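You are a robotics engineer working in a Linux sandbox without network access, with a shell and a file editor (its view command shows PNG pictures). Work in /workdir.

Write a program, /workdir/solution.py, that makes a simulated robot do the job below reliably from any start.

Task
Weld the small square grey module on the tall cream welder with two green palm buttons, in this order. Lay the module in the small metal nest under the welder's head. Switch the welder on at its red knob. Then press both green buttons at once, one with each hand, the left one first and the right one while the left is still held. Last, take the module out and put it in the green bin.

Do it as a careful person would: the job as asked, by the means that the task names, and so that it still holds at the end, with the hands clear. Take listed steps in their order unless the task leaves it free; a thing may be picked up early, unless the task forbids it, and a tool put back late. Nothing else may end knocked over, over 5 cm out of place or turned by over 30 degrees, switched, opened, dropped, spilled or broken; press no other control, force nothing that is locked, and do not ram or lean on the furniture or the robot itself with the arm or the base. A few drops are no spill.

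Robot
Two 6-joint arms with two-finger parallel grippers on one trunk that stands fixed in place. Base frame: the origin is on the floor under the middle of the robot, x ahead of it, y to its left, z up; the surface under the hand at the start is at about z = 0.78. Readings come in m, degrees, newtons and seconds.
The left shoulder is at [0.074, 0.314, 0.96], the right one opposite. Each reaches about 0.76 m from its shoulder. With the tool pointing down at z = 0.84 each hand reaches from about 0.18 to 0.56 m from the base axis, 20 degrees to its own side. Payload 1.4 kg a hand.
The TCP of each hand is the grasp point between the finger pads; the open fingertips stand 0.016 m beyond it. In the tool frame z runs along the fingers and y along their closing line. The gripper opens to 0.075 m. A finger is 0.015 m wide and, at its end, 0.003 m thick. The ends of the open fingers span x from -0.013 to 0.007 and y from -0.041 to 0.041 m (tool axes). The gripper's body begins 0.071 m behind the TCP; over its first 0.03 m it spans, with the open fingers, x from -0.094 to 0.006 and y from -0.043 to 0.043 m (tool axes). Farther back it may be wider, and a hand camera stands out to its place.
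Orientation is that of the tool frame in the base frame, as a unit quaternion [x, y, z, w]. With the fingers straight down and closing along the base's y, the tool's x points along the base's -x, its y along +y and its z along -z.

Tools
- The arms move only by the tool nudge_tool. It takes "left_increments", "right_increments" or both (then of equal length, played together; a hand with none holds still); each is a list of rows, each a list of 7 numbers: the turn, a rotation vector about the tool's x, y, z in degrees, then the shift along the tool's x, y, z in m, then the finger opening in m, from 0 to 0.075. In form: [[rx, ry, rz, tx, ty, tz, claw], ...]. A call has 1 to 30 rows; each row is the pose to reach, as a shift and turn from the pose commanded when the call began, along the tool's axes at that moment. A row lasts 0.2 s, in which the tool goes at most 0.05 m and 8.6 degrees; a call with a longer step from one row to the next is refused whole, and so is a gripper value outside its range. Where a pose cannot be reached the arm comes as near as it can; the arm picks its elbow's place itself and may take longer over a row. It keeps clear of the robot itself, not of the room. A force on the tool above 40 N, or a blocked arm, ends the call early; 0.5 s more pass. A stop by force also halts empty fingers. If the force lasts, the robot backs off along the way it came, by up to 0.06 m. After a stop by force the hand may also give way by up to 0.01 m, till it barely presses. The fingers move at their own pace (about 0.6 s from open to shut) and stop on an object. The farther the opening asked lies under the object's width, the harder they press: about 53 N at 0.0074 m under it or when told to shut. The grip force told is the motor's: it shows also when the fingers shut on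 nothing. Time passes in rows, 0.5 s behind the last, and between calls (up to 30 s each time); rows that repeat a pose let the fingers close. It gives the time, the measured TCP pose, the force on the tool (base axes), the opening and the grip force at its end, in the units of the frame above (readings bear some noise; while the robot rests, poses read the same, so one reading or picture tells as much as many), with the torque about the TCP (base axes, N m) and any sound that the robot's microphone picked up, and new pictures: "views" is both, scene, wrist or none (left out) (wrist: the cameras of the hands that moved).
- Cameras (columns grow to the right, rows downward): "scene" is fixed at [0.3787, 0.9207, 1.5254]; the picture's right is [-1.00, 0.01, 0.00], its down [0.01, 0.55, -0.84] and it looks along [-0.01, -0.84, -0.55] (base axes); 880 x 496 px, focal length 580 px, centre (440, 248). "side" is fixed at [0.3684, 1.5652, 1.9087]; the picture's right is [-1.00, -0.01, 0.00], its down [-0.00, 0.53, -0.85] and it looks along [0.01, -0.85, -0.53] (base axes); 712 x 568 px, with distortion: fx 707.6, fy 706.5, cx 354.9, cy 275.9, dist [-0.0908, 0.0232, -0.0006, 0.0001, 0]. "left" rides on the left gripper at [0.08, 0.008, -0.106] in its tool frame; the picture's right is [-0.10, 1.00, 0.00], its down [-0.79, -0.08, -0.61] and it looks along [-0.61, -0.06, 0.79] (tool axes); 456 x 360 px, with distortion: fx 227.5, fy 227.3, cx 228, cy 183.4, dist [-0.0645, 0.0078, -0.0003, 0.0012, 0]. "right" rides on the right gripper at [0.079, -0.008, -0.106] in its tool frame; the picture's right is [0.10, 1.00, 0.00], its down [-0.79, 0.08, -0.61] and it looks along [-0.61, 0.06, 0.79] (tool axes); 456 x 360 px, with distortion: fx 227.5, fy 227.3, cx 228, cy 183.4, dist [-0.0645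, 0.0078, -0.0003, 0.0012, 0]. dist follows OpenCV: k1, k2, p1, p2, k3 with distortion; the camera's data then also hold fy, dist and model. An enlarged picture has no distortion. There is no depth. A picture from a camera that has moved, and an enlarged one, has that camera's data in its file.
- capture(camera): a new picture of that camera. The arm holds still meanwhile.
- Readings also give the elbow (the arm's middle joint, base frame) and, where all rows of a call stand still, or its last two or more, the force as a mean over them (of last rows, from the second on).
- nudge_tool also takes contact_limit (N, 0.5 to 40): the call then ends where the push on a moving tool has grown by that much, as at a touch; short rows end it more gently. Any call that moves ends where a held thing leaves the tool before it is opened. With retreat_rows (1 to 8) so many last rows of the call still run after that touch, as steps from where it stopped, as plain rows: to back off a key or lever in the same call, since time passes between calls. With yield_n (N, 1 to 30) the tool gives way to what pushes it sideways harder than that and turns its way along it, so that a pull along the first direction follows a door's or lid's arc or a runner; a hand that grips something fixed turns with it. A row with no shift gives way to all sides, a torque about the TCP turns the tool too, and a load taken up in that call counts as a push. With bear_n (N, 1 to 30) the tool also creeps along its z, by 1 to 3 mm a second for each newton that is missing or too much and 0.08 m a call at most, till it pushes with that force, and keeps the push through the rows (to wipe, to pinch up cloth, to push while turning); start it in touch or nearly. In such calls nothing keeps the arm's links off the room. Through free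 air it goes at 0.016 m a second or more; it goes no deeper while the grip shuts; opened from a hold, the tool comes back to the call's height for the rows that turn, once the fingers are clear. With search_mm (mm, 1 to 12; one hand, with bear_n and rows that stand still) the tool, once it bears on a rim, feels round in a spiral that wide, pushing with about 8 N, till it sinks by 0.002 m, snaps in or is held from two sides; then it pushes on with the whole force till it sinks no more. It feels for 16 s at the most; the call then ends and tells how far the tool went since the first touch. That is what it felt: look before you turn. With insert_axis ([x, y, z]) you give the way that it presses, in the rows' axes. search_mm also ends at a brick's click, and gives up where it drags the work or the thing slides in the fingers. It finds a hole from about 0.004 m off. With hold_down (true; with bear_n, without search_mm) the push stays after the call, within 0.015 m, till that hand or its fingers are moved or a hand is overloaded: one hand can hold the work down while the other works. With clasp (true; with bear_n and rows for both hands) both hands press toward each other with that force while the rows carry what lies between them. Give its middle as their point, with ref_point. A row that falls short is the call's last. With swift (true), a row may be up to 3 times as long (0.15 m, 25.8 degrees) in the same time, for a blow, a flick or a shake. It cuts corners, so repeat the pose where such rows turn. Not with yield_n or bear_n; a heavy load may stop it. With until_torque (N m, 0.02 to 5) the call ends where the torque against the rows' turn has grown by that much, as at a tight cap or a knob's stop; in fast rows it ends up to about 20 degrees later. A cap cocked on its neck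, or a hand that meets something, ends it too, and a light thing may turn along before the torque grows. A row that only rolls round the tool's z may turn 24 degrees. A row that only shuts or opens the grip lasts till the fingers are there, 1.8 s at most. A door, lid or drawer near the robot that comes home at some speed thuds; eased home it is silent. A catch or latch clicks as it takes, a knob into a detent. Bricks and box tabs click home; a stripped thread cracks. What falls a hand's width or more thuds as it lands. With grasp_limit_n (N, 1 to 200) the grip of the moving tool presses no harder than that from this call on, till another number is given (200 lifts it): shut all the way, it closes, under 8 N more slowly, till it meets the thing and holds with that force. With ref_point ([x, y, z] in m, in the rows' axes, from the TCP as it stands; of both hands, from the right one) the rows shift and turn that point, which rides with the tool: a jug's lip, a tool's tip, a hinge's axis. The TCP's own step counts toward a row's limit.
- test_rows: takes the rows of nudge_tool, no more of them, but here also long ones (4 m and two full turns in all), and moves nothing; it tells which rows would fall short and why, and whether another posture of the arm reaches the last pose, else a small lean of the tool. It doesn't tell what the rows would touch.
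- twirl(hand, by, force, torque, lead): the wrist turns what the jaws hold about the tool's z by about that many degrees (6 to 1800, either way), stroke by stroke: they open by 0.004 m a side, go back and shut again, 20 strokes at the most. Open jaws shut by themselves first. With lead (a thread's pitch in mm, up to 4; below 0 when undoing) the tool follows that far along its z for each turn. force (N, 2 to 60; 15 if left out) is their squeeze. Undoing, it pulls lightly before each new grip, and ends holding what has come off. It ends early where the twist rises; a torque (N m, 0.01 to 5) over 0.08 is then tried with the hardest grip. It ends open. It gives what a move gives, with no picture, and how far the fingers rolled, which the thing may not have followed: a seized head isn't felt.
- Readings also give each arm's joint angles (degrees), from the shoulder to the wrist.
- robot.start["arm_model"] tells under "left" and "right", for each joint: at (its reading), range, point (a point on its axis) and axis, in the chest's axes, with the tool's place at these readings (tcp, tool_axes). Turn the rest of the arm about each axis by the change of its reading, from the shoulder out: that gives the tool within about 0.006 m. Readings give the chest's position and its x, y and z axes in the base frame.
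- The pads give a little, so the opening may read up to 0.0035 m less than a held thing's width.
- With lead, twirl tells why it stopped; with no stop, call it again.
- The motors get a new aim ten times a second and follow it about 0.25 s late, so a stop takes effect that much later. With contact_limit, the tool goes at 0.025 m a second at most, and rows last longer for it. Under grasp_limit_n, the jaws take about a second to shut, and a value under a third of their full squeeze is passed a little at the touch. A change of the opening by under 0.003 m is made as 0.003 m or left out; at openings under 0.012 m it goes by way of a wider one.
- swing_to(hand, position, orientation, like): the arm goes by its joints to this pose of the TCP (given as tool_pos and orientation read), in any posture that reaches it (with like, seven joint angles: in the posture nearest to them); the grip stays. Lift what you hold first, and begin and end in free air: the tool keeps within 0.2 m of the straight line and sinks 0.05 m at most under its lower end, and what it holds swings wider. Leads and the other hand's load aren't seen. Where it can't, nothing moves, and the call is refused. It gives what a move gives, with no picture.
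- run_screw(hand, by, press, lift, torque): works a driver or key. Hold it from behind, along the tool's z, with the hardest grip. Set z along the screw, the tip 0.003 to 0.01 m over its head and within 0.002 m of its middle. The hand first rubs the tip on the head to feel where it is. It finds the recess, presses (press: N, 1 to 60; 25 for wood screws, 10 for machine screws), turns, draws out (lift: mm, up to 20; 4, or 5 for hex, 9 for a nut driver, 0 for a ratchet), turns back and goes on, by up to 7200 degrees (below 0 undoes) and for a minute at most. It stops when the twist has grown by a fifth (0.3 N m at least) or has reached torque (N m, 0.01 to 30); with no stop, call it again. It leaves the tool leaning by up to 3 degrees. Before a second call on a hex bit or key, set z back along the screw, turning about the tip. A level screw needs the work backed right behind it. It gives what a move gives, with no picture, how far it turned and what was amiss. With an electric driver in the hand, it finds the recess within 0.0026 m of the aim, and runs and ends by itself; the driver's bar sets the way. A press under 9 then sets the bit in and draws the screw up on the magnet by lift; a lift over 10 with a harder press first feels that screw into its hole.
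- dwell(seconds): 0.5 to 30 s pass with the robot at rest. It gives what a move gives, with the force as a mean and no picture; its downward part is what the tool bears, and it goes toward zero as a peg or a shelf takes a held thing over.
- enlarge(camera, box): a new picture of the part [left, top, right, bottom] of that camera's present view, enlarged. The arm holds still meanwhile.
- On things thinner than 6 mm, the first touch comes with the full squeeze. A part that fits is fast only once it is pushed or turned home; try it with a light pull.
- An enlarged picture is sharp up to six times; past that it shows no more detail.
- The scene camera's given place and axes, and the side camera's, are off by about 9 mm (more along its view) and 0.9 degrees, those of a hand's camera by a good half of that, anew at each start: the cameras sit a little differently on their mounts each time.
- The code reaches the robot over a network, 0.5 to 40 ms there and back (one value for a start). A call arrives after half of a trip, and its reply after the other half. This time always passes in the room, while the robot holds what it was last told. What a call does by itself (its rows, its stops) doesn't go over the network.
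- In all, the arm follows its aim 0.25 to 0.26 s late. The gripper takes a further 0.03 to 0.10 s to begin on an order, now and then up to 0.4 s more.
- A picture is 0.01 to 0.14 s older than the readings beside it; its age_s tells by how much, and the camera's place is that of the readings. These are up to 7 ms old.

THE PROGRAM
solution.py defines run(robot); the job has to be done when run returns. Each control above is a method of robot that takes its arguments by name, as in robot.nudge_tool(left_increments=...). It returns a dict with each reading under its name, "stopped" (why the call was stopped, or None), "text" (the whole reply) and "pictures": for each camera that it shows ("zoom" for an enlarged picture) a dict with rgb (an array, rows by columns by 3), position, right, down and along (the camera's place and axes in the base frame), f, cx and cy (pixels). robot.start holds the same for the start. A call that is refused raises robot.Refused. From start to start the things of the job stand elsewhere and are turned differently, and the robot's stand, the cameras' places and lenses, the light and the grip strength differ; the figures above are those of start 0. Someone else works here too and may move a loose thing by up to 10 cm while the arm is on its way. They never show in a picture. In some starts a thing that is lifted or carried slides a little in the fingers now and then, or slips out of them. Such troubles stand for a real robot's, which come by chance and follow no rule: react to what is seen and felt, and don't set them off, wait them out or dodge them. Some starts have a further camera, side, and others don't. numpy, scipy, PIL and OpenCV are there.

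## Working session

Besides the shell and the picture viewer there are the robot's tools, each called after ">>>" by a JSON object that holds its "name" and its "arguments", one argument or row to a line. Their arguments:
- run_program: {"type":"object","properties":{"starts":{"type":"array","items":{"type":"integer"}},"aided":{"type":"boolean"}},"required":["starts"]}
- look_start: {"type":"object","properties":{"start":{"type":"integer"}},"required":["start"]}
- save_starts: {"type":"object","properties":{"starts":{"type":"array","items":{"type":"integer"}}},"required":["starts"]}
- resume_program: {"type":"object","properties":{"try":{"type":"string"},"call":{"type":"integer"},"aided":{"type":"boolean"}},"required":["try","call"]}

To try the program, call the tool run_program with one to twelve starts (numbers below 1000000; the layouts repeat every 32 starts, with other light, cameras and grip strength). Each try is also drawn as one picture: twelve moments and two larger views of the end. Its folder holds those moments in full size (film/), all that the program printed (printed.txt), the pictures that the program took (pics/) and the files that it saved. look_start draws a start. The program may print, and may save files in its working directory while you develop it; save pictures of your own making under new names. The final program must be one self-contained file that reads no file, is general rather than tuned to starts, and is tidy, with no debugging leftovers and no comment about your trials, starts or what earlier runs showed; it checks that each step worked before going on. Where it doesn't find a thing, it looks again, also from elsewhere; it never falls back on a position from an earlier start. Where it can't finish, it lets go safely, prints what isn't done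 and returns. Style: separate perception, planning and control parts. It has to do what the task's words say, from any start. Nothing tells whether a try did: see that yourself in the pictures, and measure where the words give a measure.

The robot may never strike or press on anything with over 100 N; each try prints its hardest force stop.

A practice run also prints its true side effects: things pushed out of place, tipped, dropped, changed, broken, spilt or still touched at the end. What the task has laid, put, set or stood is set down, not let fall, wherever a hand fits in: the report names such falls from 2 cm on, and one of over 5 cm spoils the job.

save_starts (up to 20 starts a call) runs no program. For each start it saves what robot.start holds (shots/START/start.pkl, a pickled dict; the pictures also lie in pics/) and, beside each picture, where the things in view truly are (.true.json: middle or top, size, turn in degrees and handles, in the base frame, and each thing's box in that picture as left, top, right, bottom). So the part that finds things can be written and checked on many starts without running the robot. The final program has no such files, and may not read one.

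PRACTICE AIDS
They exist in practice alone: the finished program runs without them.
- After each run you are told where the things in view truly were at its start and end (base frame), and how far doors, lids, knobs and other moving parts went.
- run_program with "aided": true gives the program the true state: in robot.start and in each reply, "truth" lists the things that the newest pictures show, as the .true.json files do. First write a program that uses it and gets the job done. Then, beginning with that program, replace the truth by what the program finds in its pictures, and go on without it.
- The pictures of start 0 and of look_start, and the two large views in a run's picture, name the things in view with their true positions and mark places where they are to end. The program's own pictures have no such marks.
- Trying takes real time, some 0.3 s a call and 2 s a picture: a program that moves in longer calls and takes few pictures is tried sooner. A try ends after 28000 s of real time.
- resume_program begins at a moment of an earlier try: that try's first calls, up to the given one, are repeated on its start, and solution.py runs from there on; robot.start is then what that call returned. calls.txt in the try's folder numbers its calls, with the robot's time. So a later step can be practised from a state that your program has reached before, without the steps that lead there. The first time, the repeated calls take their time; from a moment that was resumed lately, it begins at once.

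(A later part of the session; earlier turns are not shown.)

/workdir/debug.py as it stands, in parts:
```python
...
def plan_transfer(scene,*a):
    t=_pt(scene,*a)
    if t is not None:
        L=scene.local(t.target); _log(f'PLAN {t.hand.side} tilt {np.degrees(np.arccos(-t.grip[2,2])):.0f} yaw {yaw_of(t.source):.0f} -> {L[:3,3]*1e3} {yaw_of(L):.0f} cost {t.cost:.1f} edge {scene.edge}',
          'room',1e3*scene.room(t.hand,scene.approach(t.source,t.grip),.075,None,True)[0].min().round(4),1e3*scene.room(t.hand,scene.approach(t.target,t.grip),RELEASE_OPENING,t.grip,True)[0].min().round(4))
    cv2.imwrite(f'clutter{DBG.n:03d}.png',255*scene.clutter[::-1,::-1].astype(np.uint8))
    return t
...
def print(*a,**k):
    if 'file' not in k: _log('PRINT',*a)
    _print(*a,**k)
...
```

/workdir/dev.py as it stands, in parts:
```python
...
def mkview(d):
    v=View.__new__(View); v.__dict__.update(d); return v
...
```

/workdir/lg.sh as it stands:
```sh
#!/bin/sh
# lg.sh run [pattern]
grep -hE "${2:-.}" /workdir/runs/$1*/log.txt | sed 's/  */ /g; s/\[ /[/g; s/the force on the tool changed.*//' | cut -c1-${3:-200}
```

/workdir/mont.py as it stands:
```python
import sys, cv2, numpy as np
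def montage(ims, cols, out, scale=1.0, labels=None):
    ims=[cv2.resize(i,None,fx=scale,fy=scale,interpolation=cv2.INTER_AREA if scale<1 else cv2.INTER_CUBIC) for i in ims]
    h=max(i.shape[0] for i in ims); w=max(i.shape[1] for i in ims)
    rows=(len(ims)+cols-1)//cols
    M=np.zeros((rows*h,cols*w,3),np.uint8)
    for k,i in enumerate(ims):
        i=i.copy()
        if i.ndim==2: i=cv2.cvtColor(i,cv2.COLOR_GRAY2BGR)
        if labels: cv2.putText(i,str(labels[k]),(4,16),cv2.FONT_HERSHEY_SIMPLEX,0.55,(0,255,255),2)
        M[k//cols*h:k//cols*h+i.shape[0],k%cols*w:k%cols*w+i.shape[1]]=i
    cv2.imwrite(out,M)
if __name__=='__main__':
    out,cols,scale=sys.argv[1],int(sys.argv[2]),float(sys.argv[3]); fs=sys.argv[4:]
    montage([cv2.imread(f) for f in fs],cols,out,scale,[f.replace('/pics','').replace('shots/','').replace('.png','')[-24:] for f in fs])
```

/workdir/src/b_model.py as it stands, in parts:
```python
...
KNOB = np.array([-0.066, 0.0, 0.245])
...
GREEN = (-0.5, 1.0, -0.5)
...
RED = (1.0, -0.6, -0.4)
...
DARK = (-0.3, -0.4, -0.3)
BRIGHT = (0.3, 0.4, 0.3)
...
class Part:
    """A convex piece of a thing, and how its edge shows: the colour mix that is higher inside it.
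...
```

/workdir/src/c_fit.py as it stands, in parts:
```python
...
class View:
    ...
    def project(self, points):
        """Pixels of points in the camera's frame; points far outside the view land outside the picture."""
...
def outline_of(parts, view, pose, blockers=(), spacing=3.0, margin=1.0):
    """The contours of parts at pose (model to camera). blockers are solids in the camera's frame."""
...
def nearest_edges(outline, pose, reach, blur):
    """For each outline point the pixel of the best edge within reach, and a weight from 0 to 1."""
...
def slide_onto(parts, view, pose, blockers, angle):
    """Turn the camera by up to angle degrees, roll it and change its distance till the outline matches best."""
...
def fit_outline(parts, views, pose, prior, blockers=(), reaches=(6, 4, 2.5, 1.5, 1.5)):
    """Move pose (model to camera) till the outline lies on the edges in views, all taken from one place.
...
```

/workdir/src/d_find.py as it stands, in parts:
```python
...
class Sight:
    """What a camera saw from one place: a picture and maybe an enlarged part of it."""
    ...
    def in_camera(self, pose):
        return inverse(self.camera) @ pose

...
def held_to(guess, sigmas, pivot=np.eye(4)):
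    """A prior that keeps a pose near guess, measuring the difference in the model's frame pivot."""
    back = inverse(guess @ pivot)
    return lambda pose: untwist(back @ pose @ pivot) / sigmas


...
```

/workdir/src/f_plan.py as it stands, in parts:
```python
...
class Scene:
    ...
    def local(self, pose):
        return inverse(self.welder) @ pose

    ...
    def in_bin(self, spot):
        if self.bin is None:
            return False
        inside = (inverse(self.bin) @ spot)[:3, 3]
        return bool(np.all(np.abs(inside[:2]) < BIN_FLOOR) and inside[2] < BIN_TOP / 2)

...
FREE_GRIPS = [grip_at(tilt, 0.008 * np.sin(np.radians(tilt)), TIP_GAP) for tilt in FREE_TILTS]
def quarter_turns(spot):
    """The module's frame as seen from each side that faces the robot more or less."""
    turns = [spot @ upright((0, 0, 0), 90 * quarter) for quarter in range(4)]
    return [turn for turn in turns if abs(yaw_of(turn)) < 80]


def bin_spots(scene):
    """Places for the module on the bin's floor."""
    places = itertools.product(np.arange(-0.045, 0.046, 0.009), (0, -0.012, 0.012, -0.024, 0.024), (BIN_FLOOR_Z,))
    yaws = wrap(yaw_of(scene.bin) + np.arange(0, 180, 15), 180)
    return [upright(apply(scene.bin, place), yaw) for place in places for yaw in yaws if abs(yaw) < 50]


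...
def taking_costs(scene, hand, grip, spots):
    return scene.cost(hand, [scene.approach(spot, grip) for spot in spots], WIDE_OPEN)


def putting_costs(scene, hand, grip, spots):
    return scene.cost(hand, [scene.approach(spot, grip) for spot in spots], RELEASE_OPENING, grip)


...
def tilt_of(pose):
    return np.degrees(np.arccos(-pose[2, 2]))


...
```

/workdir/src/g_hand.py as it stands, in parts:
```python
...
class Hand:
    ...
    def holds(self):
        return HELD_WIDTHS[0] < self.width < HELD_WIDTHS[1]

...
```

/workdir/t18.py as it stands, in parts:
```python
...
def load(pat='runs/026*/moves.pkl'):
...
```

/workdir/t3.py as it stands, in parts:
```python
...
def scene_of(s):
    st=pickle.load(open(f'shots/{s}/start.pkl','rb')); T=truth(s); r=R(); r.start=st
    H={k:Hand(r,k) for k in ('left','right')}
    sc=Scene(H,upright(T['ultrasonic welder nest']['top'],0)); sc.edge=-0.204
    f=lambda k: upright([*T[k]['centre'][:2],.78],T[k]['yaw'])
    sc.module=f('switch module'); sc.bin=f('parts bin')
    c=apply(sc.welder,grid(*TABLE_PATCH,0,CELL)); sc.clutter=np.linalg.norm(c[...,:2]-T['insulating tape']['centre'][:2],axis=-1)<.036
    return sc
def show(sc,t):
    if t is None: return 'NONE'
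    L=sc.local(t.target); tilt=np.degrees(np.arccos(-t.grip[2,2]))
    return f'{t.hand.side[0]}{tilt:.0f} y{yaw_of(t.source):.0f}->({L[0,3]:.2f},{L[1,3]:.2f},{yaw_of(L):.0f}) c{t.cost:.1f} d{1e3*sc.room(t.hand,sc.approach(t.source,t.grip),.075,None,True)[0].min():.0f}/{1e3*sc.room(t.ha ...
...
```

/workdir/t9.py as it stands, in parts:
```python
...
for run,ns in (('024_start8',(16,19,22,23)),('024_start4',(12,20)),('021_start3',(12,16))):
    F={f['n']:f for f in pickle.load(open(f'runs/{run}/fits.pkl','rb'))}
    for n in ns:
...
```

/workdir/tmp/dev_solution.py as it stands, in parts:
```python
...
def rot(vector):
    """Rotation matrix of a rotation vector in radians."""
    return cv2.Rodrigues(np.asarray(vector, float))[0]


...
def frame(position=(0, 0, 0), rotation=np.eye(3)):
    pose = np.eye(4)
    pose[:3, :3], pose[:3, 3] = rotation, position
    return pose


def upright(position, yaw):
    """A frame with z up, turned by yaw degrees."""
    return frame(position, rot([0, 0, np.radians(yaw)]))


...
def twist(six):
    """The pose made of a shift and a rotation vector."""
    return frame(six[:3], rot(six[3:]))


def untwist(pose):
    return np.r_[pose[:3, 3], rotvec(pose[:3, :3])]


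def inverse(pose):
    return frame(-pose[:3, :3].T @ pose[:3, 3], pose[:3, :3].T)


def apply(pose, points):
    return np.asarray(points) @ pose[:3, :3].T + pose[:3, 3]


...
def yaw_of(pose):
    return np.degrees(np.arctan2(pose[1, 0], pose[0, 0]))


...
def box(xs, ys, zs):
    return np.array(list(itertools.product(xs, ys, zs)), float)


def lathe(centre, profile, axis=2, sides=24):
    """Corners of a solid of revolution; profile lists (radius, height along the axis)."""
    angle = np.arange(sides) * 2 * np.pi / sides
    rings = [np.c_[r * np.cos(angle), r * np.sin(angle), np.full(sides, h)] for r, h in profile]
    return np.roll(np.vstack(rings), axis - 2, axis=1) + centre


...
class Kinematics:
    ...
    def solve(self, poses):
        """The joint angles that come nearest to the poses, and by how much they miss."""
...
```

View /workdir/tmp/a.png

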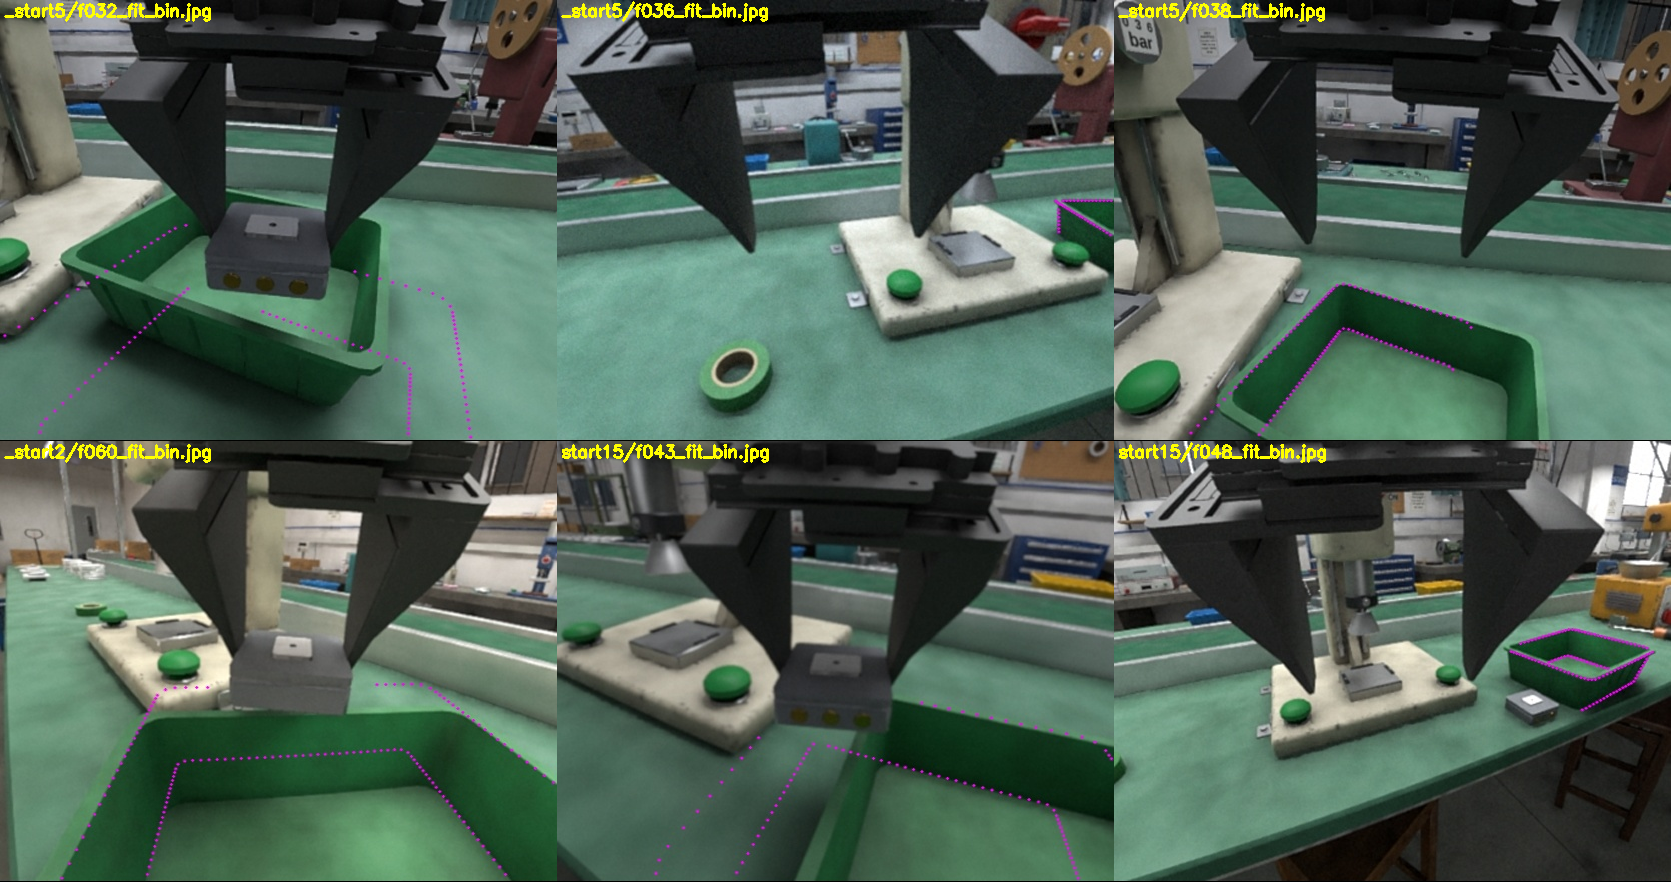

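```bash
cd /workdir && cat > t17.py <<'E'
from t3 import *
for run in ('027_start2','027_start15','027_start5'):
    F=pickle.load(open(f'runs/{run}/fits.pkl','rb')); last=None
    for f in F:
        T=f['truth'].get('parts bin')
        if T and T['centre']!=last: print(run,f['n'],f['name'],T['centre'],T['yaw']); last=T['centre']
for run,s in (('027_start15',15),('027_start5',5)):
    F=pickle.load(open(f'runs/{run}/fits.pkl','rb')); f=F[-1]
    sc=scene_of(s); sc.clutter[:]=False; sc.welder=f['scene']['welder']; sc.module=f['scene']['module']; sc.bin=upright([*f['fit'][:2,3],.78],yaw_of(f['fit']))
    print(run,'bin',sc.local(sc.bin)[:3,3],yaw_of(sc.bin),'module',sc.local(sc.module)[:3,3], sc.in_bin(sc.module))
    print(show(sc,plan_transfer(sc,bin_spots(sc),FREE_GRIPS)))
    for h in sc.hands.values():
        for g in FREE_GRIPS:
            print(h.side,round(tilt_of(g)),taking_costs(sc,h,g,quarter_turns(sc.module)).min().round(1),putting_costs(sc,h,g,bin_spots(sc)).min().round(1),end=' | ')
        print()
E
python3 t17.py
```

```text
027_start2 0 calibrate_camera [0.636, -0.27, 0.81] -33.0
027_start2 58 fit_welder [0.611, -0.331, 0.81] -36.0
027_start2 61 fit_welder [0.604, -0.297, 0.81] -30.0
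027_start15 0 calibrate_camera [0.553, -0.261, 0.81] 94.0
027_start15 35 fit_welder [0.543, -0.348, 0.81] 95.0
027_start5 0 calibrate_camera [0.548, -0.345, 0.81] 73.0
027_start5 30 fit_welder [0.62, -0.301, 0.81] 73.0
027_start15 bin [-0.095  -0.3488 -0.045 ] 95.6248285525959 module [-0.138  -0.1994 -0.045 ] False
NONE
left 25 inf inf | left 31 inf inf | left 36 inf inf | left 40 inf inf | left 44 inf inf | left 49 inf inf | left 52 inf inf | 
right 25 inf 0.0 | right 31 inf 0.0 | right 36 inf 0.0 | right 40 inf 0.0 | right 44 inf 0.0 | right 49 inf 0.2 | right 52 inf 0.9 | 
027_start5 bin [-0.0312 -0.2664 -0.045 ] 162.8856884625007 module [-0.1373 -0.2009 -0.045 ] False
NONE
left 25 inf inf | left 31 inf inf | left 36 inf inf | left 40 inf inf | left 44 inf inf | left 49 inf inf | left 52 inf inf | 
right 25 inf 0.1 | right 31 inf 0.3 | right 36 inf 0.3 | right 40 inf 0.4 | right 44 inf 0.9 | right 49 inf 1.2 | right 52 inf 1.2 | 
```

```bash
cd /workdir && ./lg.sh 027_start18 . 190 | awk -F'[][]' '{split($2,a," "); if (a[1]>=124) print}'; ls runs/027_start18 | tail -22 | tr '\n' ' '
```

```text
[124 160] opening right 0.04 -> 0.04
[127 161] f27 fit_welder sup 0.49 n 221 [-8.3 -10.5 8.9 -0.1 -1.1 -2. ]
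[128 163] reach<turn_knob right read+ [35.2 1. 0.6] miss [0.9 0.2 1.1]
[130 165] feel right short 10.6 miss [-10.6 -0.3 0. ] rot [2. 1.3 -0.9] TRUE [-2. 0. 0.] yaw 1 tilt 0
[131 167] opening right 0.0 -> 0.0248
[132 169] opening right 0.04 -> 0.04
[134 172] reach<switch_on right read+ [-5.4 1.2 15.2] miss [1.2 -0.1 -4.1]
[137 173] f28 fit_welder sup 0.18 n 175 [-0. 0. -0.8 -0.4 0.1 -0.1]
[138 175] reach<turn_knob right read+ [32.7 -0.2 5.4] miss [-1.2 -0.2 1.4]
[140 177] feel right short 10.9 miss [-10.8 -0.4 1.5] rot [1.8 1.3 -1.1] TRUE [-2. 0. 0.] yaw 1 tilt 0
[141 178] opening right 0.0 -> 0.0248
[142 180] opening right 0.04 -> 0.04
[144 183] reach<switch_on right read+ [-5.6 -0.3 13. ] miss [0.9 -0.2 -6.1]
[145 184] correct right read+ [-0.8 -0.1 5.5] miss [0.1 -0.3 -0.6] 0.5
[148 185] f29 fit_welder sup 0.12 n 172 [0.7 1. 0.2 -0.3 -0.1 0.1]
[149 186] reach<turn_knob right read+ [34.3 -1. 4.8] miss [-0.6 -1.2 4. ]
[150 187] correct right read+ [1.1 3.6 -3.2] miss [0.5 2.4 0.8] 0.2
[151 188] correct right read+ [0.7 -2.2 -0.3] miss [1.2 0.2 0.5] 0.4
[153 190] feel right short 10.7 miss [-10.7 0.5 2.2] rot [1.8 1.1 -0.7] TRUE [-2. 0. 0.] yaw 1 tilt 0
[155 196] opening right 0.0 -> 0.0112
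[156 199] STOPPED stopped in row 8 (right hand): the arm was blocked (hand on something outside); the commanded pose is now the measured one
[156 199] TEXT heard: click
[157 200] opening right 0.04 -> 0.04
[159 205] PRINT Stopped: the right hand was held up on its way. Not done: switch the welder on; press both green buttons; put the module in the green bin.
[161 207] opening left 0.075 -> 0.075
[164 210] opening right 0.075 -> 0.075
[166 215] PRINT The right hand wasn't drawn back: the right hand was held up on its way.
[166 215] END cpu 13.144266518
f016_fit_welder.jpg f017_fit_module.jpg f018_fit_welder.jpg f019_fit_module.jpg f020_fit_welder.jpg f021_fit_welder.jpg f022_fit_welder.jpg f023_fit_module.jpg f024_fit_welder.jpg f025_fit_welder.jpg f026_fit_module.jpg f027_fit_welder.jpg f028_fit_welder.jpg f029_fit_welder.jpg film film.png fits.pkl log.txt moves.pkl pics printed.txt solution.py 
```

```bash
cd /workdir && python3 mont.py tmp/a.png 1 1.0 runs/027_start18/f027* runs/027_start18/f028* ; grep -h -B1 'opening.* 0.04 ->' /dev/null; for d in runs/02[4-7]_start*; do grep -A1 -m1 'opening [a-z]* 0.04 ->' $d/log.txt | tail -1 | sed "s|^|$(basename $d) |; s/  */ /g"; done; cat t15.py
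```

```text
024_start0 [ 88 119] f20 fit_welder sup 0.64 n 184 [-8.3 -6.1 3. -1.7 -0.1 -0.3]
024_start23 [ 71 95] f17 fit_welder sup 0.75 n 177 [ 1.3 -0.3 -3. 0. 0.4 0.2]
024_start4 [110 143] f24 fit_welder sup 0.68 n 174 [ 2.6 4.2 -3.2 0.6 0.6 0.4]
024_start8 [114 148] f26 fit_welder sup 0.66 n 173 [-0.3 -1.2 1.5 0.4 0.1 -0.9]
025_start14 [243 345] f48 fit_welder sup 0.64 n 214 [-1.6 0.6 3.9 1.1 -0.2 -0.1]
025_start29 [ 91 116] f20 fit_welder sup 0.64 n 163 [ 2.5 -4. -4.9 0. 0.6 -0.3]
025_start8 [110 161] f30 fit_welder sup 0.58 n 209 [ 1.8 1. 2.3 0.5 -0.1 0.4]
026_start12 [120 148] f24 fit_welder sup 0.62 n 177 [-4.4 -1.1 4.5 -1.2 -0.2 0.1]
026_start14 [108 129] f23 fit_welder sup 0.70 n 214 [-1.6 0.1 4.2 1. -0.2 -0.1]
026_start17 [ 75 98] f18 fit_welder sup 0.65 n 183 [-0.2 -2.7 2.2 0.1 0.1 -0.8]
026_start20 [ 93 111] f20 fit_welder sup 0.72 n 212 [ 2.7 0.4 -3.7 0.2 0.4 -0.2]
026_start23 [ 74 96] f18 fit_welder sup 0.71 n 177 [ 1.9 -1.1 -2.9 0. 0.3 -0. ]
026_start8 [120 148] f31 fit_welder sup 0.63 n 210 [ 1.3 -0.4 1.6 0.4 -0.3 -0. ]
027_start1 [ 94 109] f28 fit_welder sup 0.72 n 218 [ 1.6 -2.2 -0.9 -0. 0. -0.1]
027_start15 [173 200] f32 fit_welder sup 0.61 n 173 [-3.6 0.6 1.8 -0.5 0.1 0.1]
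027_start18 [127 161] f27 fit_welder sup 0.49 n 221 [ -8.3 -10.5 8.9 -0.1 -1.1 -2. ]
027_start2 [172 193] f49 fit_welder sup 0.63 n 175 [ 0.1 1. 0.3 0.2 -0. 0. ]
027_start5 [101 118] f21 fit_welder sup 0.55 n 170 [-0. -1.6 -1. -0.6 0.4 -0.2]
027_start6 [111 126] f37 fit_welder sup 0.67 n 176 [-1.4 -3.1 -1.5 -0.7 0.4 -0.2]
from dev import *
ims=[]
for p in sorted(glob.glob('runs/02[1-9]*/fits.pkl')):
    for f in pickle.load(open(p,'rb')):
        if f['name']!='fit_welder': continue
        W=f['scene']['welder']; c=apply(inverse(W),f['camera'][:3,3])
        if c[0]>-0.26 and c[2]>0.13 and abs(c[1])<.03 and f['camera'][2,2]>0.3:
            s=Sight([mkview(d) for d in f['views']],f['camera'],f['blockers']); v=s.views[0]
            pose=s.in_camera(f['fit'])
            patch = DISPLAY + box((0,), np.linspace(-0.02, 0.02, 21), np.linspace(-0.012, 0.012, 13))
            a,b=(v.sample((2,-1,0),0.8,v.project(apply(pose,q))) for q in (patch,patch-[0,0,.06]))
            on=f['truth']['ultrasonic welder power switch']['now']
            print(p[5:16],f['n'],round(on,1),np.percentile(a,[15,50,85]).round(2),np.median(b).round(2))
            px=v.project(apply(pose,patch)); im=v.rgb[...,::-1].copy()
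            if p>'runs/026':
                x,y=px.mean(0).astype(int); cv2.rectangle(im,tuple(px.min(0).astype(int).tolist()),tuple(px.max(0).astype(int).tolist()),(255,0,255),1)
                ims.append(im[::-1,::-1][:,100:356])
montage(ims,6,'tmp/a.png',1.0)
```

View /workdir/tmp/a.png

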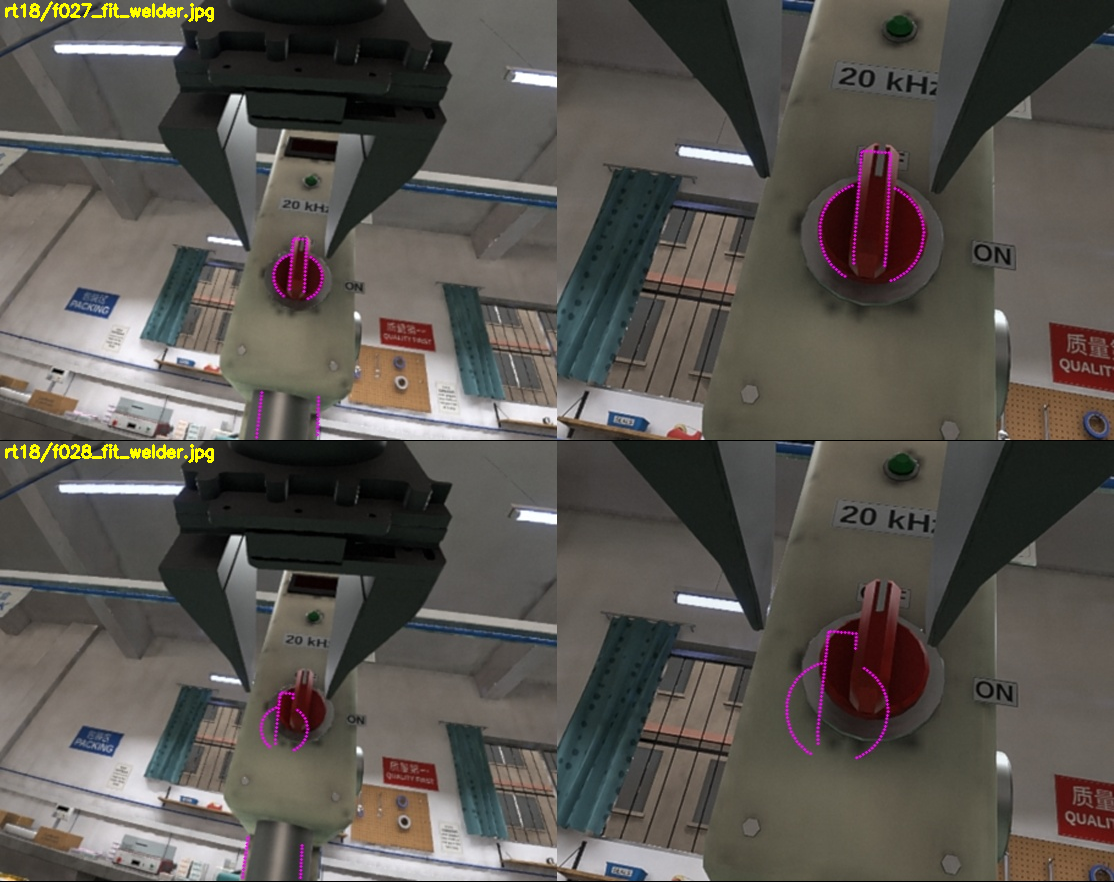

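```bash
cd /workdir && cat > t18.py <<'E'
from dev import *
def knobviews():
    for p in sorted(glob.glob('runs/02[4-9]*/fits.pkl')+glob.glob('runs/0[3-9]*/fits.pkl')):
        for f in pickle.load(open(p,'rb')):
            if f['name']!='fit_welder': continue
            W=f['scene']['welder']; c=apply(inverse(W),f['camera'][:3,3])
            if c[0]>-0.3 and c[2]>0.13 and abs(c[1])<.04 and f['camera'][2,2]>0.3:
                f['sight']=Sight([mkview(d) for d in f['views']],f['camera'],f['blockers']); f['run']=p.split('/')[1]
                f['on']=f['truth']['ultrasonic welder power switch']['now']; yield f
if __name__=='__main__':
    K=list(knobviews()); print(len(K)); pickle.dump([{k:v for k,v in f.items() if k!='sight'} for f in K],open('tmp/knobs.pkl','wb'))
    print({k:v for k,v in K[0]['truth'].items() if k.startswith('ultra') and ('power' in k or k=='ultrasonic welder')})
    ims=[]
    for f in K[::4][:10]:
        v=f['sight'].views[-1]; im=v.rgb[::-1,::-1,::-1]; print(f['run'],f['n'],f['on'],v.size)
        ims.append(cv2.resize(im,(400,int(400*im.shape[0]/im.shape[1]))))
    montage(ims,5,'tmp/a.png',1.0)
E
python3 t18.py
```

```text
38
{'ultrasonic welder power switch': {'name': 'ultrasonic welder power switch', 'centre': [0.539, 0.1, 1.07], 'handles': [[0.532, 0.1, 1.07]], 'moves': 'turns', 'axis': [1.0, 0.0, 0.0], 'pivot': [0.552, 0.1, 1.07], 'now': -0.0, 'shut_open': [0.0, 90.0]}}
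024_start0 20 -0.0 [456 360]
024_start4 24 -0.0 [456 360]
025_start14 48 -0.0 [456 360]
025_start8 30 -0.0 [456 360]
026_start14 24 90.0 [456 360]
026_start20 21 90.0 [456 360]
026_start8 32 90.0 [456 360]
027_start15 33 90.0 [456 360]
027_start2 49 -0.0 [456 360]
027_start6 37 -0.0 [456 360]
```

View /workdir/tmp/a.png

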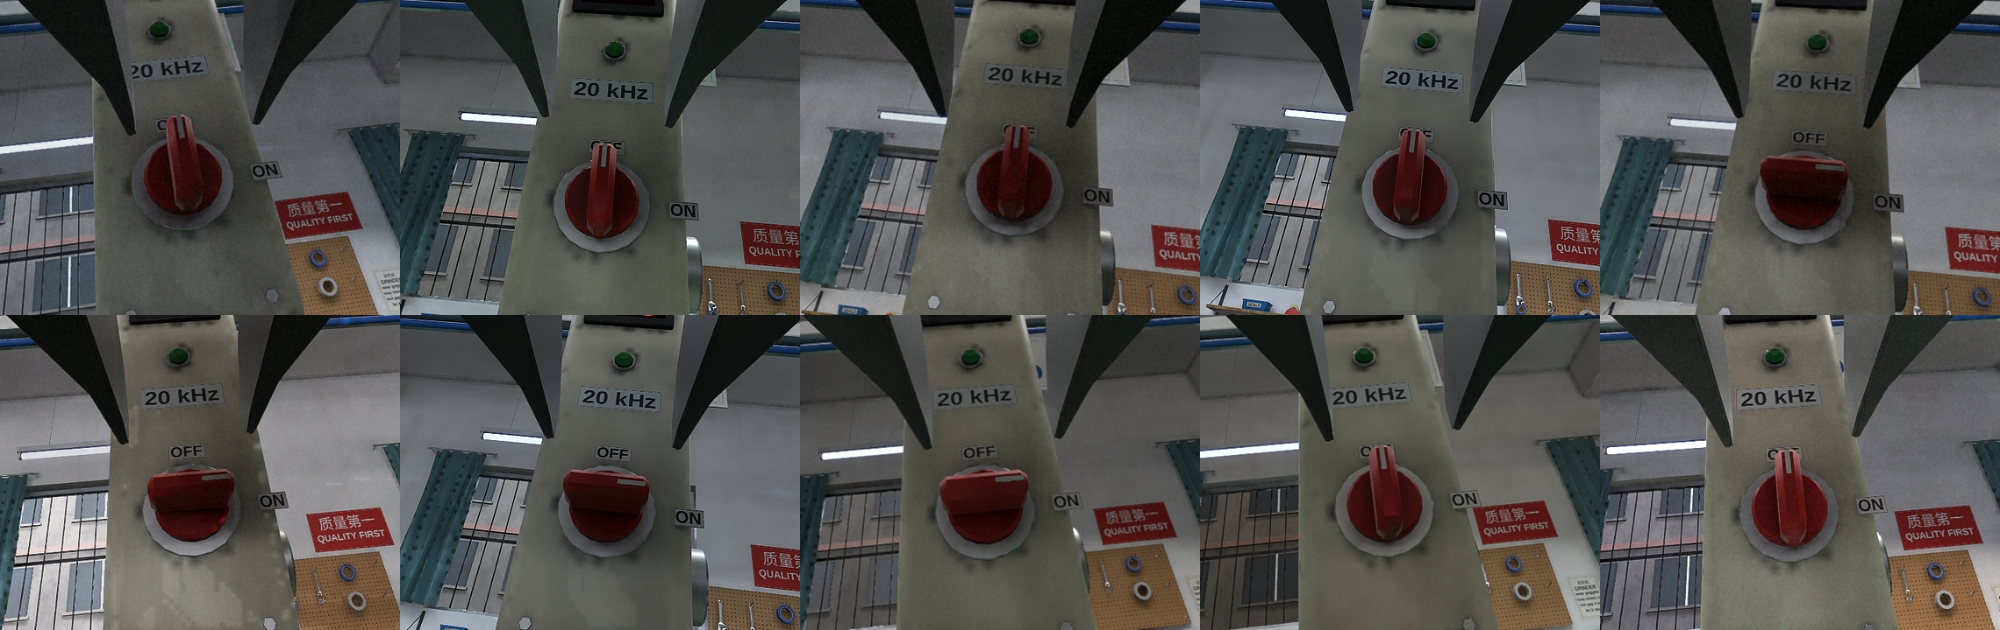

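```bash
cd /workdir && cat > t19.py <<'E'
from dev import *
K=pickle.load(open('tmp/knobs.pkl','rb'))
for f in K: f['sight']=Sight([mkview(d) for d in f['views']],f['camera'],f['blockers'])
if __name__=='__main__':
    ims=[]
    y,z=np.meshgrid(np.arange(0.06,-0.06,-0.0004),np.arange(0.45,0.16,-0.0004))
    P=np.stack([np.full_like(y,-0.040),y,z],-1)
    for f in [K[i] for i in (2,5,9,14,19,26)]:
        s=f['sight']; pose=s.in_camera(f['fit']); out=None
        for v in s.views:
            px=v.project(apply(pose,P)).astype(np.float32); im=cv2.remap(v.rgb[...,::-1].copy(),px[...,0],px[...,1],cv2.INTER_CUBIC)
            out=im if out is None else np.where(v.holds(px)[...,None],im,out)
        out=(255*(out/255)**0.7).astype(np.uint8).copy()
        for zz in np.arange(0.18,0.45,0.02):
            r=int((0.45-zz)/0.0004); cv2.line(out,(0,r),(15,r),(0,255,255)); cv2.putText(out,f'{zz*1e3:.0f}',(16,r+4),0,0.35,(0,255,255))
        for yy in np.arange(-0.04,0.041,0.02):
            c=int((0.06-yy)/0.0004); cv2.line(out,(c,0),(c,725),(255,0,255) if abs(yy)<1e-6 else (0,200,200))
        ims.append(out)
    cv2.imwrite('tmp/a.png',np.hstack(ims))
E
python3 t19.py
```

```text
(no output)
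```

View /workdir/tmp/a.png

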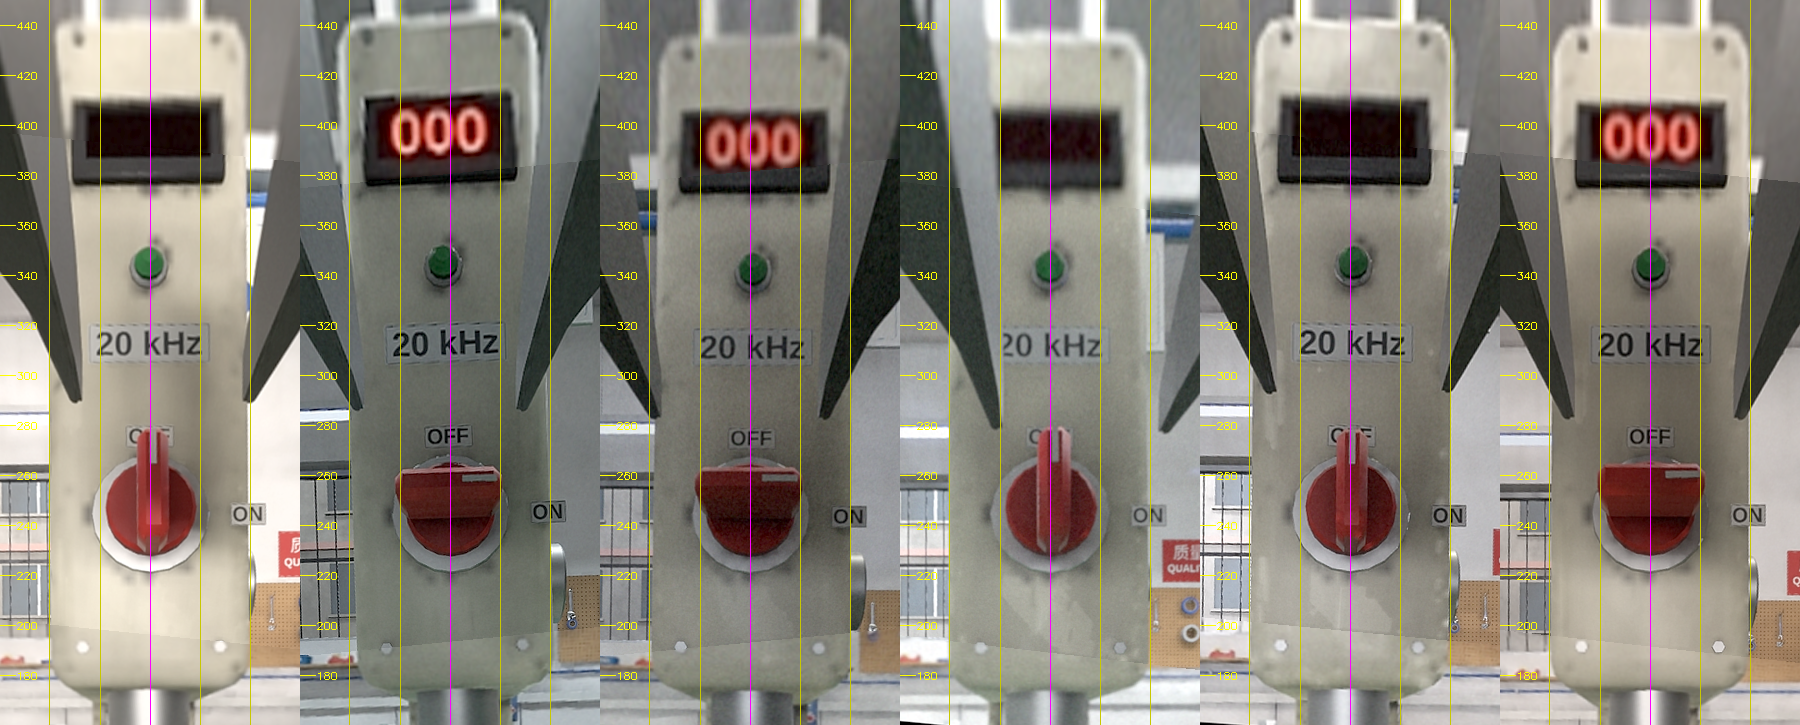

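```bash
cd /workdir && cat > t20.py <<'E'
from t19 import *
YELLOW=(0.4,0.6,-1.0)
names='rd xd lampx lampz lampr dx dy dz0 dz1 hy bw bl'.split()
th=np.array([.0172,-.0454,-.045,.343,.0056,-.045,.030,.377,.405,.039,.0058,.0185])
def model(th,angle):
    rd,xd,lx,lz,lr,dx,dy,dz0,dz1,hy,bw,bl=th
    turn=frame((0,0,KNOB[2]),rot([np.radians(angle),0,0]))
    disc=lathe((0,0,0),[(rd,xd),(rd,-0.0411)],axis=0)
    bar=box((KNOB[0],xd),(-bw,bw),(-bl,bl))
    return [Part(apply(turn,disc),RED,only=lambda s: np.abs(apply(inverse(turn),s)[:,1])>0.008),
      Part(apply(turn,bar)),
      Part(lathe((0,0,lz),[(lr,-0.042),(0.8*lr,lx)],axis=0,sides=12),GREEN),
      Part(box((dx,-0.039),(-dy,dy),(dz0,dz1)),DARK),
      Part(box((-0.038,0.165),(-hy,hy),(0.185,0.44)),YELLOW,only=lambda s: np.abs(s[:,2]-0.31)<0.11,most=60),
      Part(lathe((0,0,0),[(0.02,0.1274),(0.02,0.19)]),BRIGHT,signed=False,only=lambda s: np.abs(s[:,2]-0.155)<0.02)]
def bary(part,pts):
    C=part.corners; I,J=np.triu_indices(len(C),1); out=[]
    for p in pts:
        d=C[J]-C[I]; t=np.clip(np.sum((p-C[I])*d,1)/np.sum(d*d,1),0,1); e=np.linalg.norm(C[I]+t[:,None]*d-p,axis=1)+1e-4*np.linalg.norm(d,axis=1); k=np.argmin(e); out.append((I[k],J[k],t[k]))
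    return out
sig=np.repeat([.006,np.radians(2)],3)
if __name__=='__main__':
  for f in K:
    f['pose']=f['fit']
  for it in range(5):
    H=np.diag(1/np.array([.0005,.001,.002,.005,.002,.002,.003,.005,.005,.003,1e-5,1e-5])**2); g=np.zeros(len(th)); sup=[]; per=[]
    for f in K:
        ang=90 if f['on']>45 else 0; parts=model(th,ang); s=f['sight']
        start=s.in_camera(f['guess']); prior=held_to(start,sig,f['pivot'])
        pose=s.in_camera(f['pose'])
        if it==0: pose=slide_onto(parts,s.views[0],start,s.blockers,8)
        pose=fit_outline(parts,s.views[:1],pose,prior,s.blockers,(6,4,2.5)).pose
        fit=fit_outline(parts,s.views,pose,prior,s.blockers,(2.5,1.5,1.2)); pose=fit.pose; f['pose']=s.camera@pose; sup.append(fit.support)
        A=[];r=[];w=[]; pp=np.zeros((6,2))
        for v in s.views:
            o=outline_of(parts,v,pose,s.blockers); span=max(2,2.5*v.focal[0]*np.radians(.25)); e,wt=nearest_edges(o,pose,span,0.8 if span<3 else 1.2)
            B=[(k,*bary(parts[k],[p])[0]) for k,p in zip(o.owner,o.points)]
            def res(th_,po):
                P=model(th_,ang); pts=np.array([(1-t)*P[k].corners[i]+t*P[k].corners[j] for k,i,j,t in B])
                return np.sum((v.project(apply(po,pts))-e)*o.normals,1)
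            r0=res(th,pose); A.append(np.c_[np.array([res(th+1e-5*u,pose)-r0 for u in np.eye(len(th))]).T,np.array([res(th,pose@twist(1e-5*u))-r0 for u in np.eye(6)]).T]/1e-5); r.append(r0); w.append(wt/(1+(3*r0/span)**2)/4)
            for k in range(6): pp[k]+=[((wt>.15)&(np.abs(r0)<max(.9,.2*span)))[o.owner==k].sum(),(o.owner==k).sum()]
        per.append(pp)
        p0=prior(pose); A.append(np.c_[np.zeros((6,len(th))),np.array([prior(pose@twist(1e-5*u))-p0 for u in np.eye(6)]).T/1e-5]); r.append(p0); w.append(np.ones(6))
        A=np.vstack(A); r=np.concatenate(r); w=np.concatenate(w); N=A.T@(A*w[:,None]); b=A.T@(w*r); n=len(th)
        S=N[:n,n:]@np.linalg.inv(N[n:,n:]); H+=N[:n,:n]-S@N[n:,:n]; g+=b[:n]-S@b[n:]
    th=th-np.linalg.solve(H,g); per=np.array(per)
    print(dict(zip(names,(th*1e3).round(1))),np.percentile(sup,[0,10,50,100]).round(2),(per[...,0].sum(0)/np.maximum(1,per[...,1].sum(0))).round(2),per[...,1].mean(0).round())
  for f in K: print(f['run'],f['n'],f['on'],(untwist(inverse(f['guess']@f['pivot'])@f['pose']@f['pivot'])*[1e3,1e3,1e3,57,57,57]).round(1),'vs old at knob',((apply(f['pose'],KNOB)-apply(f['fit'],KNOB))*1e3).round(1))
E
time python3 t20.py
```

```text
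{'rd': np.float64(17.5), 'xd': np.float64(-43.5), 'lampx': np.float64(-44.3), 'lampz': np.float64(341.4), 'lampr': np.float64(5.2), 'dx': np.float64(-42.8), 'dy': np.float64(29.8), 'dz0': np.float64(375.8), 'dz1': np.float64(404.1), 'hy': np.float64(39.8), 'bw': np.float64(5.8), 'bl': np.float64(18.5)} [0.54 0.59 0.66 0.77] [0.86 0.   0.56 0.8  0.17 0.64] [73.  0. 28. 65. 38. 19.]
{'rd': np.float64(17.6), 'xd': np.float64(-42.8), 'lampx': np.float64(-44.2), 'lampz': np.float64(341.2), 'lampr': np.float64(5.2), 'dx': np.float64(-42.4), 'dy': np.float64(29.8), 'dz0': np.float64(375.8), 'dz1': np.float64(404.2), 'hy': np.float64(40.1), 'bw': np.float64(5.8), 'bl': np.float64(18.5)} [0.63 0.68 0.81 0.91] [0.88 0.   0.95 0.96 0.39 0.67] [71.  0. 25. 65. 37. 20.]
{'rd': np.float64(17.7), 'xd': np.float64(-42.6), 'lampx': np.float64(-44.2), 'lampz': np.float64(341.3), 'lampr': np.float64(5.2), 'dx': np.float64(-42.2), 'dy': np.float64(29.9), 'dz0': np.float64(375.8), 'dz1': np.float64(404.3), 'hy': np.float64(40.2), 'bw': np.float64(5.8), 'bl': np.float64(18.5)} [0.66 0.71 0.81 0.91] [0.89 0.   0.96 0.98 0.38 0.67] [71.  0. 25. 65. 37. 20.]
{'rd': np.float64(17.7), 'xd': np.float64(-42.5), 'lampx': np.float64(-44.2), 'lampz': np.float64(341.3), 'lampr': np.float64(5.2), 'dx': np.float64(-42.2), 'dy': np.float64(29.9), 'dz0': np.float64(375.9), 'dz1': np.float64(404.4), 'hy': np.float64(40.3), 'bw': np.float64(5.8), 'bl': np.float64(18.5)} [0.66 0.71 0.81 0.9 ] [0.89 0.   0.96 0.98 0.37 0.66] [71.  0. 25. 65. 37. 20.]
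{'rd': np.float64(17.7), 'xd': np.float64(-42.5), 'lampx': np.float64(-44.2), 'lampz': np.float64(341.3), 'lampr': np.float64(5.2), 'dx': np.float64(-42.2), 'dy': np.float64(29.9), 'dz0': np.float64(375.9), 'dz1': np.float64(404.5), 'hy': np.float64(40.3), 'bw': np.float64(5.8), 'bl': np.float64(18.5)} [0.66 0.71 0.81 0.9 ] [0.89 0.   0.96 0.98 0.36 0.65] [71.  0. 25. 65. 37. 20.]
024_start0 20 -0.0 [-3.7  0.  -8.4 -0.8 -0.1 -2.5] vs old at knob [ 0.3 -0.4  0.9]
024_start0 21 90.0 [-0.7  1.1  0.6 -1.1 -0.  -0.8] vs old at knob [ 1.9 -0.2  1. ]
024_start23 17 -0.0 [ 1.9 -1.3  3.7 -0.4 -0.2 -0.4] vs old at knob [ 0.7 -0.2  0.8]
024_start23 18 90.0 [-0.2  1.4  1.9 -0.6 -1.  -0.5] vs old at knob [ 2.3 -0.1  1. ]
024_start4 24 -0.0 [ 2.9  1.7  5.3  0.2 -0.7 -1. ] vs old at knob [0.4 0.3 0.4]
024_start4 25 90.0 [ 0.9  0.9  0.7  0.5 -1.2 -1.5] vs old at knob [2.  0.2 0.7]
024_start8 26 -0.0 [-3.5 -0.7  0.8  1.   0.6  0.8] vs old at knob [0.7 0.1 1.4]
024_start8 27 90.0 [-1.7  0.1  2.6  0.2  0.1  0.4] vs old at knob [3.  0.1 1.5]
025_start14 48 -0.0 [-5.7 -2.3 -1.6  1.1  0.4  1.7] vs old at knob [0.9 0.4 1.6]
025_start14 49 90.0 [-1.7  1.3  2.1  0.8  0.2  0.5] vs old at knob [2.4 0.3 1.4]
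025_start29 20 -0.0 [ 4.1 -3.9  7.6  0.2 -0.6  1.2] vs old at knob [ 2.6 -0.3  0.8]
025_start29 21 90.0 [-0.   1.7  3.3 -0.3 -1.1  1. ] vs old at knob [ 2.8 -0.1  1. ]
025_start8 30 -0.0 [-3.7 -0.5  1.8  0.8  0.3  1.1] vs old at knob [0.3 0.5 1.2]
025_start8 31 90.0 [-1.7  2.   1.1  1.5  0.3  0.5] vs old at knob [1.4 0.4 1.2]
026_start12 24 -0.0 [-5.8  3.  -5.2 -0.7  0.5 -1.5] vs old at knob [-0.  -0.3  1. ]
026_start14 23 -0.0 [-5.9 -2.5 -1.2  1.2  0.3  1.6] vs old at knob [1.  0.5 1.6]
026_start14 24 90.0 [-1.6  1.3  1.9  0.7 -0.   0.5] vs old at knob [2.7 0.3 1.4]
026_start17 18 -0.0 [-2.9 -2.1  0.8  0.5 -0.3  0.4] vs old at knob [ 0.5 -0.2  0.9]
026_start17 19 90.0 [-0.4 -0.6  1.6 -0.4 -0.7  0.2] vs old at knob [ 1.8 -0.1  1. ]
026_start20 20 -0.0 [ 2.6 -0.5  4.9 -0.1 -0.1  0.7] vs old at knob [ 0.5 -0.2  0.8]
026_start20 21 90.0 [-0.7 -0.7  1.4 -0.3 -1.   0.4] vs old at knob [ 2.2 -0.1  1.1]
026_start23 18 -0.0 [ 2.  -1.8  3.9 -0.4 -0.2 -0.5] vs old at knob [ 0.8 -0.2  0.9]
026_start23 19 90.0 [-0.4  1.5  1.4 -0.6 -0.7 -0.6] vs old at knob [ 1.8 -0.   0.9]
026_start8 31 -0.0 [-3.7 -0.7  0.8  0.9  0.7  0.9] vs old at knob [0.6 0.4 1.7]
026_start8 32 90.0 [-2.9  1.9  2.5  1.1  0.4  0.7] vs old at knob [3.3 0.5 2. ]
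027_start1 28 -0.0 [-0.1 -2.4  3.3 -0.2 -0.3  0.1] vs old at knob [ 1.5 -0.2  1.2]
027_start1 29 90.0 [-1.4 -0.3  2.1 -0.1 -0.6  0.1] vs old at knob [ 2.  -0.   1.1]
027_start15 32 -0.0 [-2.5  1.8 -2.4 -0.7 -0.2 -1.4] vs old at knob [ 0.6 -0.2  0.8]
027_start15 33 90.0 [-0.9  2.2  2.1 -0.3 -0.3 -0.9] vs old at knob [ 2.9 -0.   1.3]
027_start18 27 -0.0 [ -8.6  -7.8 -15.2   0.8   0.6   3.7] vs old at knob [-2.1 -0.7  0.5]
027_start18 28 0.5 [ -9.8  -7.6 -14.9   0.9   0.4   3.8] vs old at knob [-15.2 -10.5  10.2]
027_start18 29 0.4 [ -9.7  -7.5 -15.3   0.9   0.5   3.7] vs old at knob [-15.6 -10.5   9. ]
027_start2 49 -0.0 [-0.7 -0.6  0.  -0.3 -0.2 -0.4] vs old at knob [ 0.1 -0.2  0.7]
027_start2 50 90.0 [-0.9  0.1  2.  -0.2 -0.9 -0.6] vs old at knob [ 2.9 -0.2  1.2]
027_start5 21 -0.0 [ 1.3  1.7  1.4  0.2 -0.8 -0.3] vs old at knob [-0.3  0.   0.2]
027_start5 22 90.0 [ 1.3 -0.3 -1.1 -0.1 -1.   0.3] vs old at knob [-0.2 -0.1  0.1]
027_start6 37 -0.0 [ 1.2 -0.1  1.  -0.1 -0.7 -0.3] vs old at knob [ 0.7 -0.1  0.6]
027_start6 38 -0.0 [-0.6  1.3 -0.2 -1.  -0.5  0.5] vs old at knob [ 1.2 -0.2  0.9]
real	0m36.700s
user	0m35.010s
sys	0m1.685s
```

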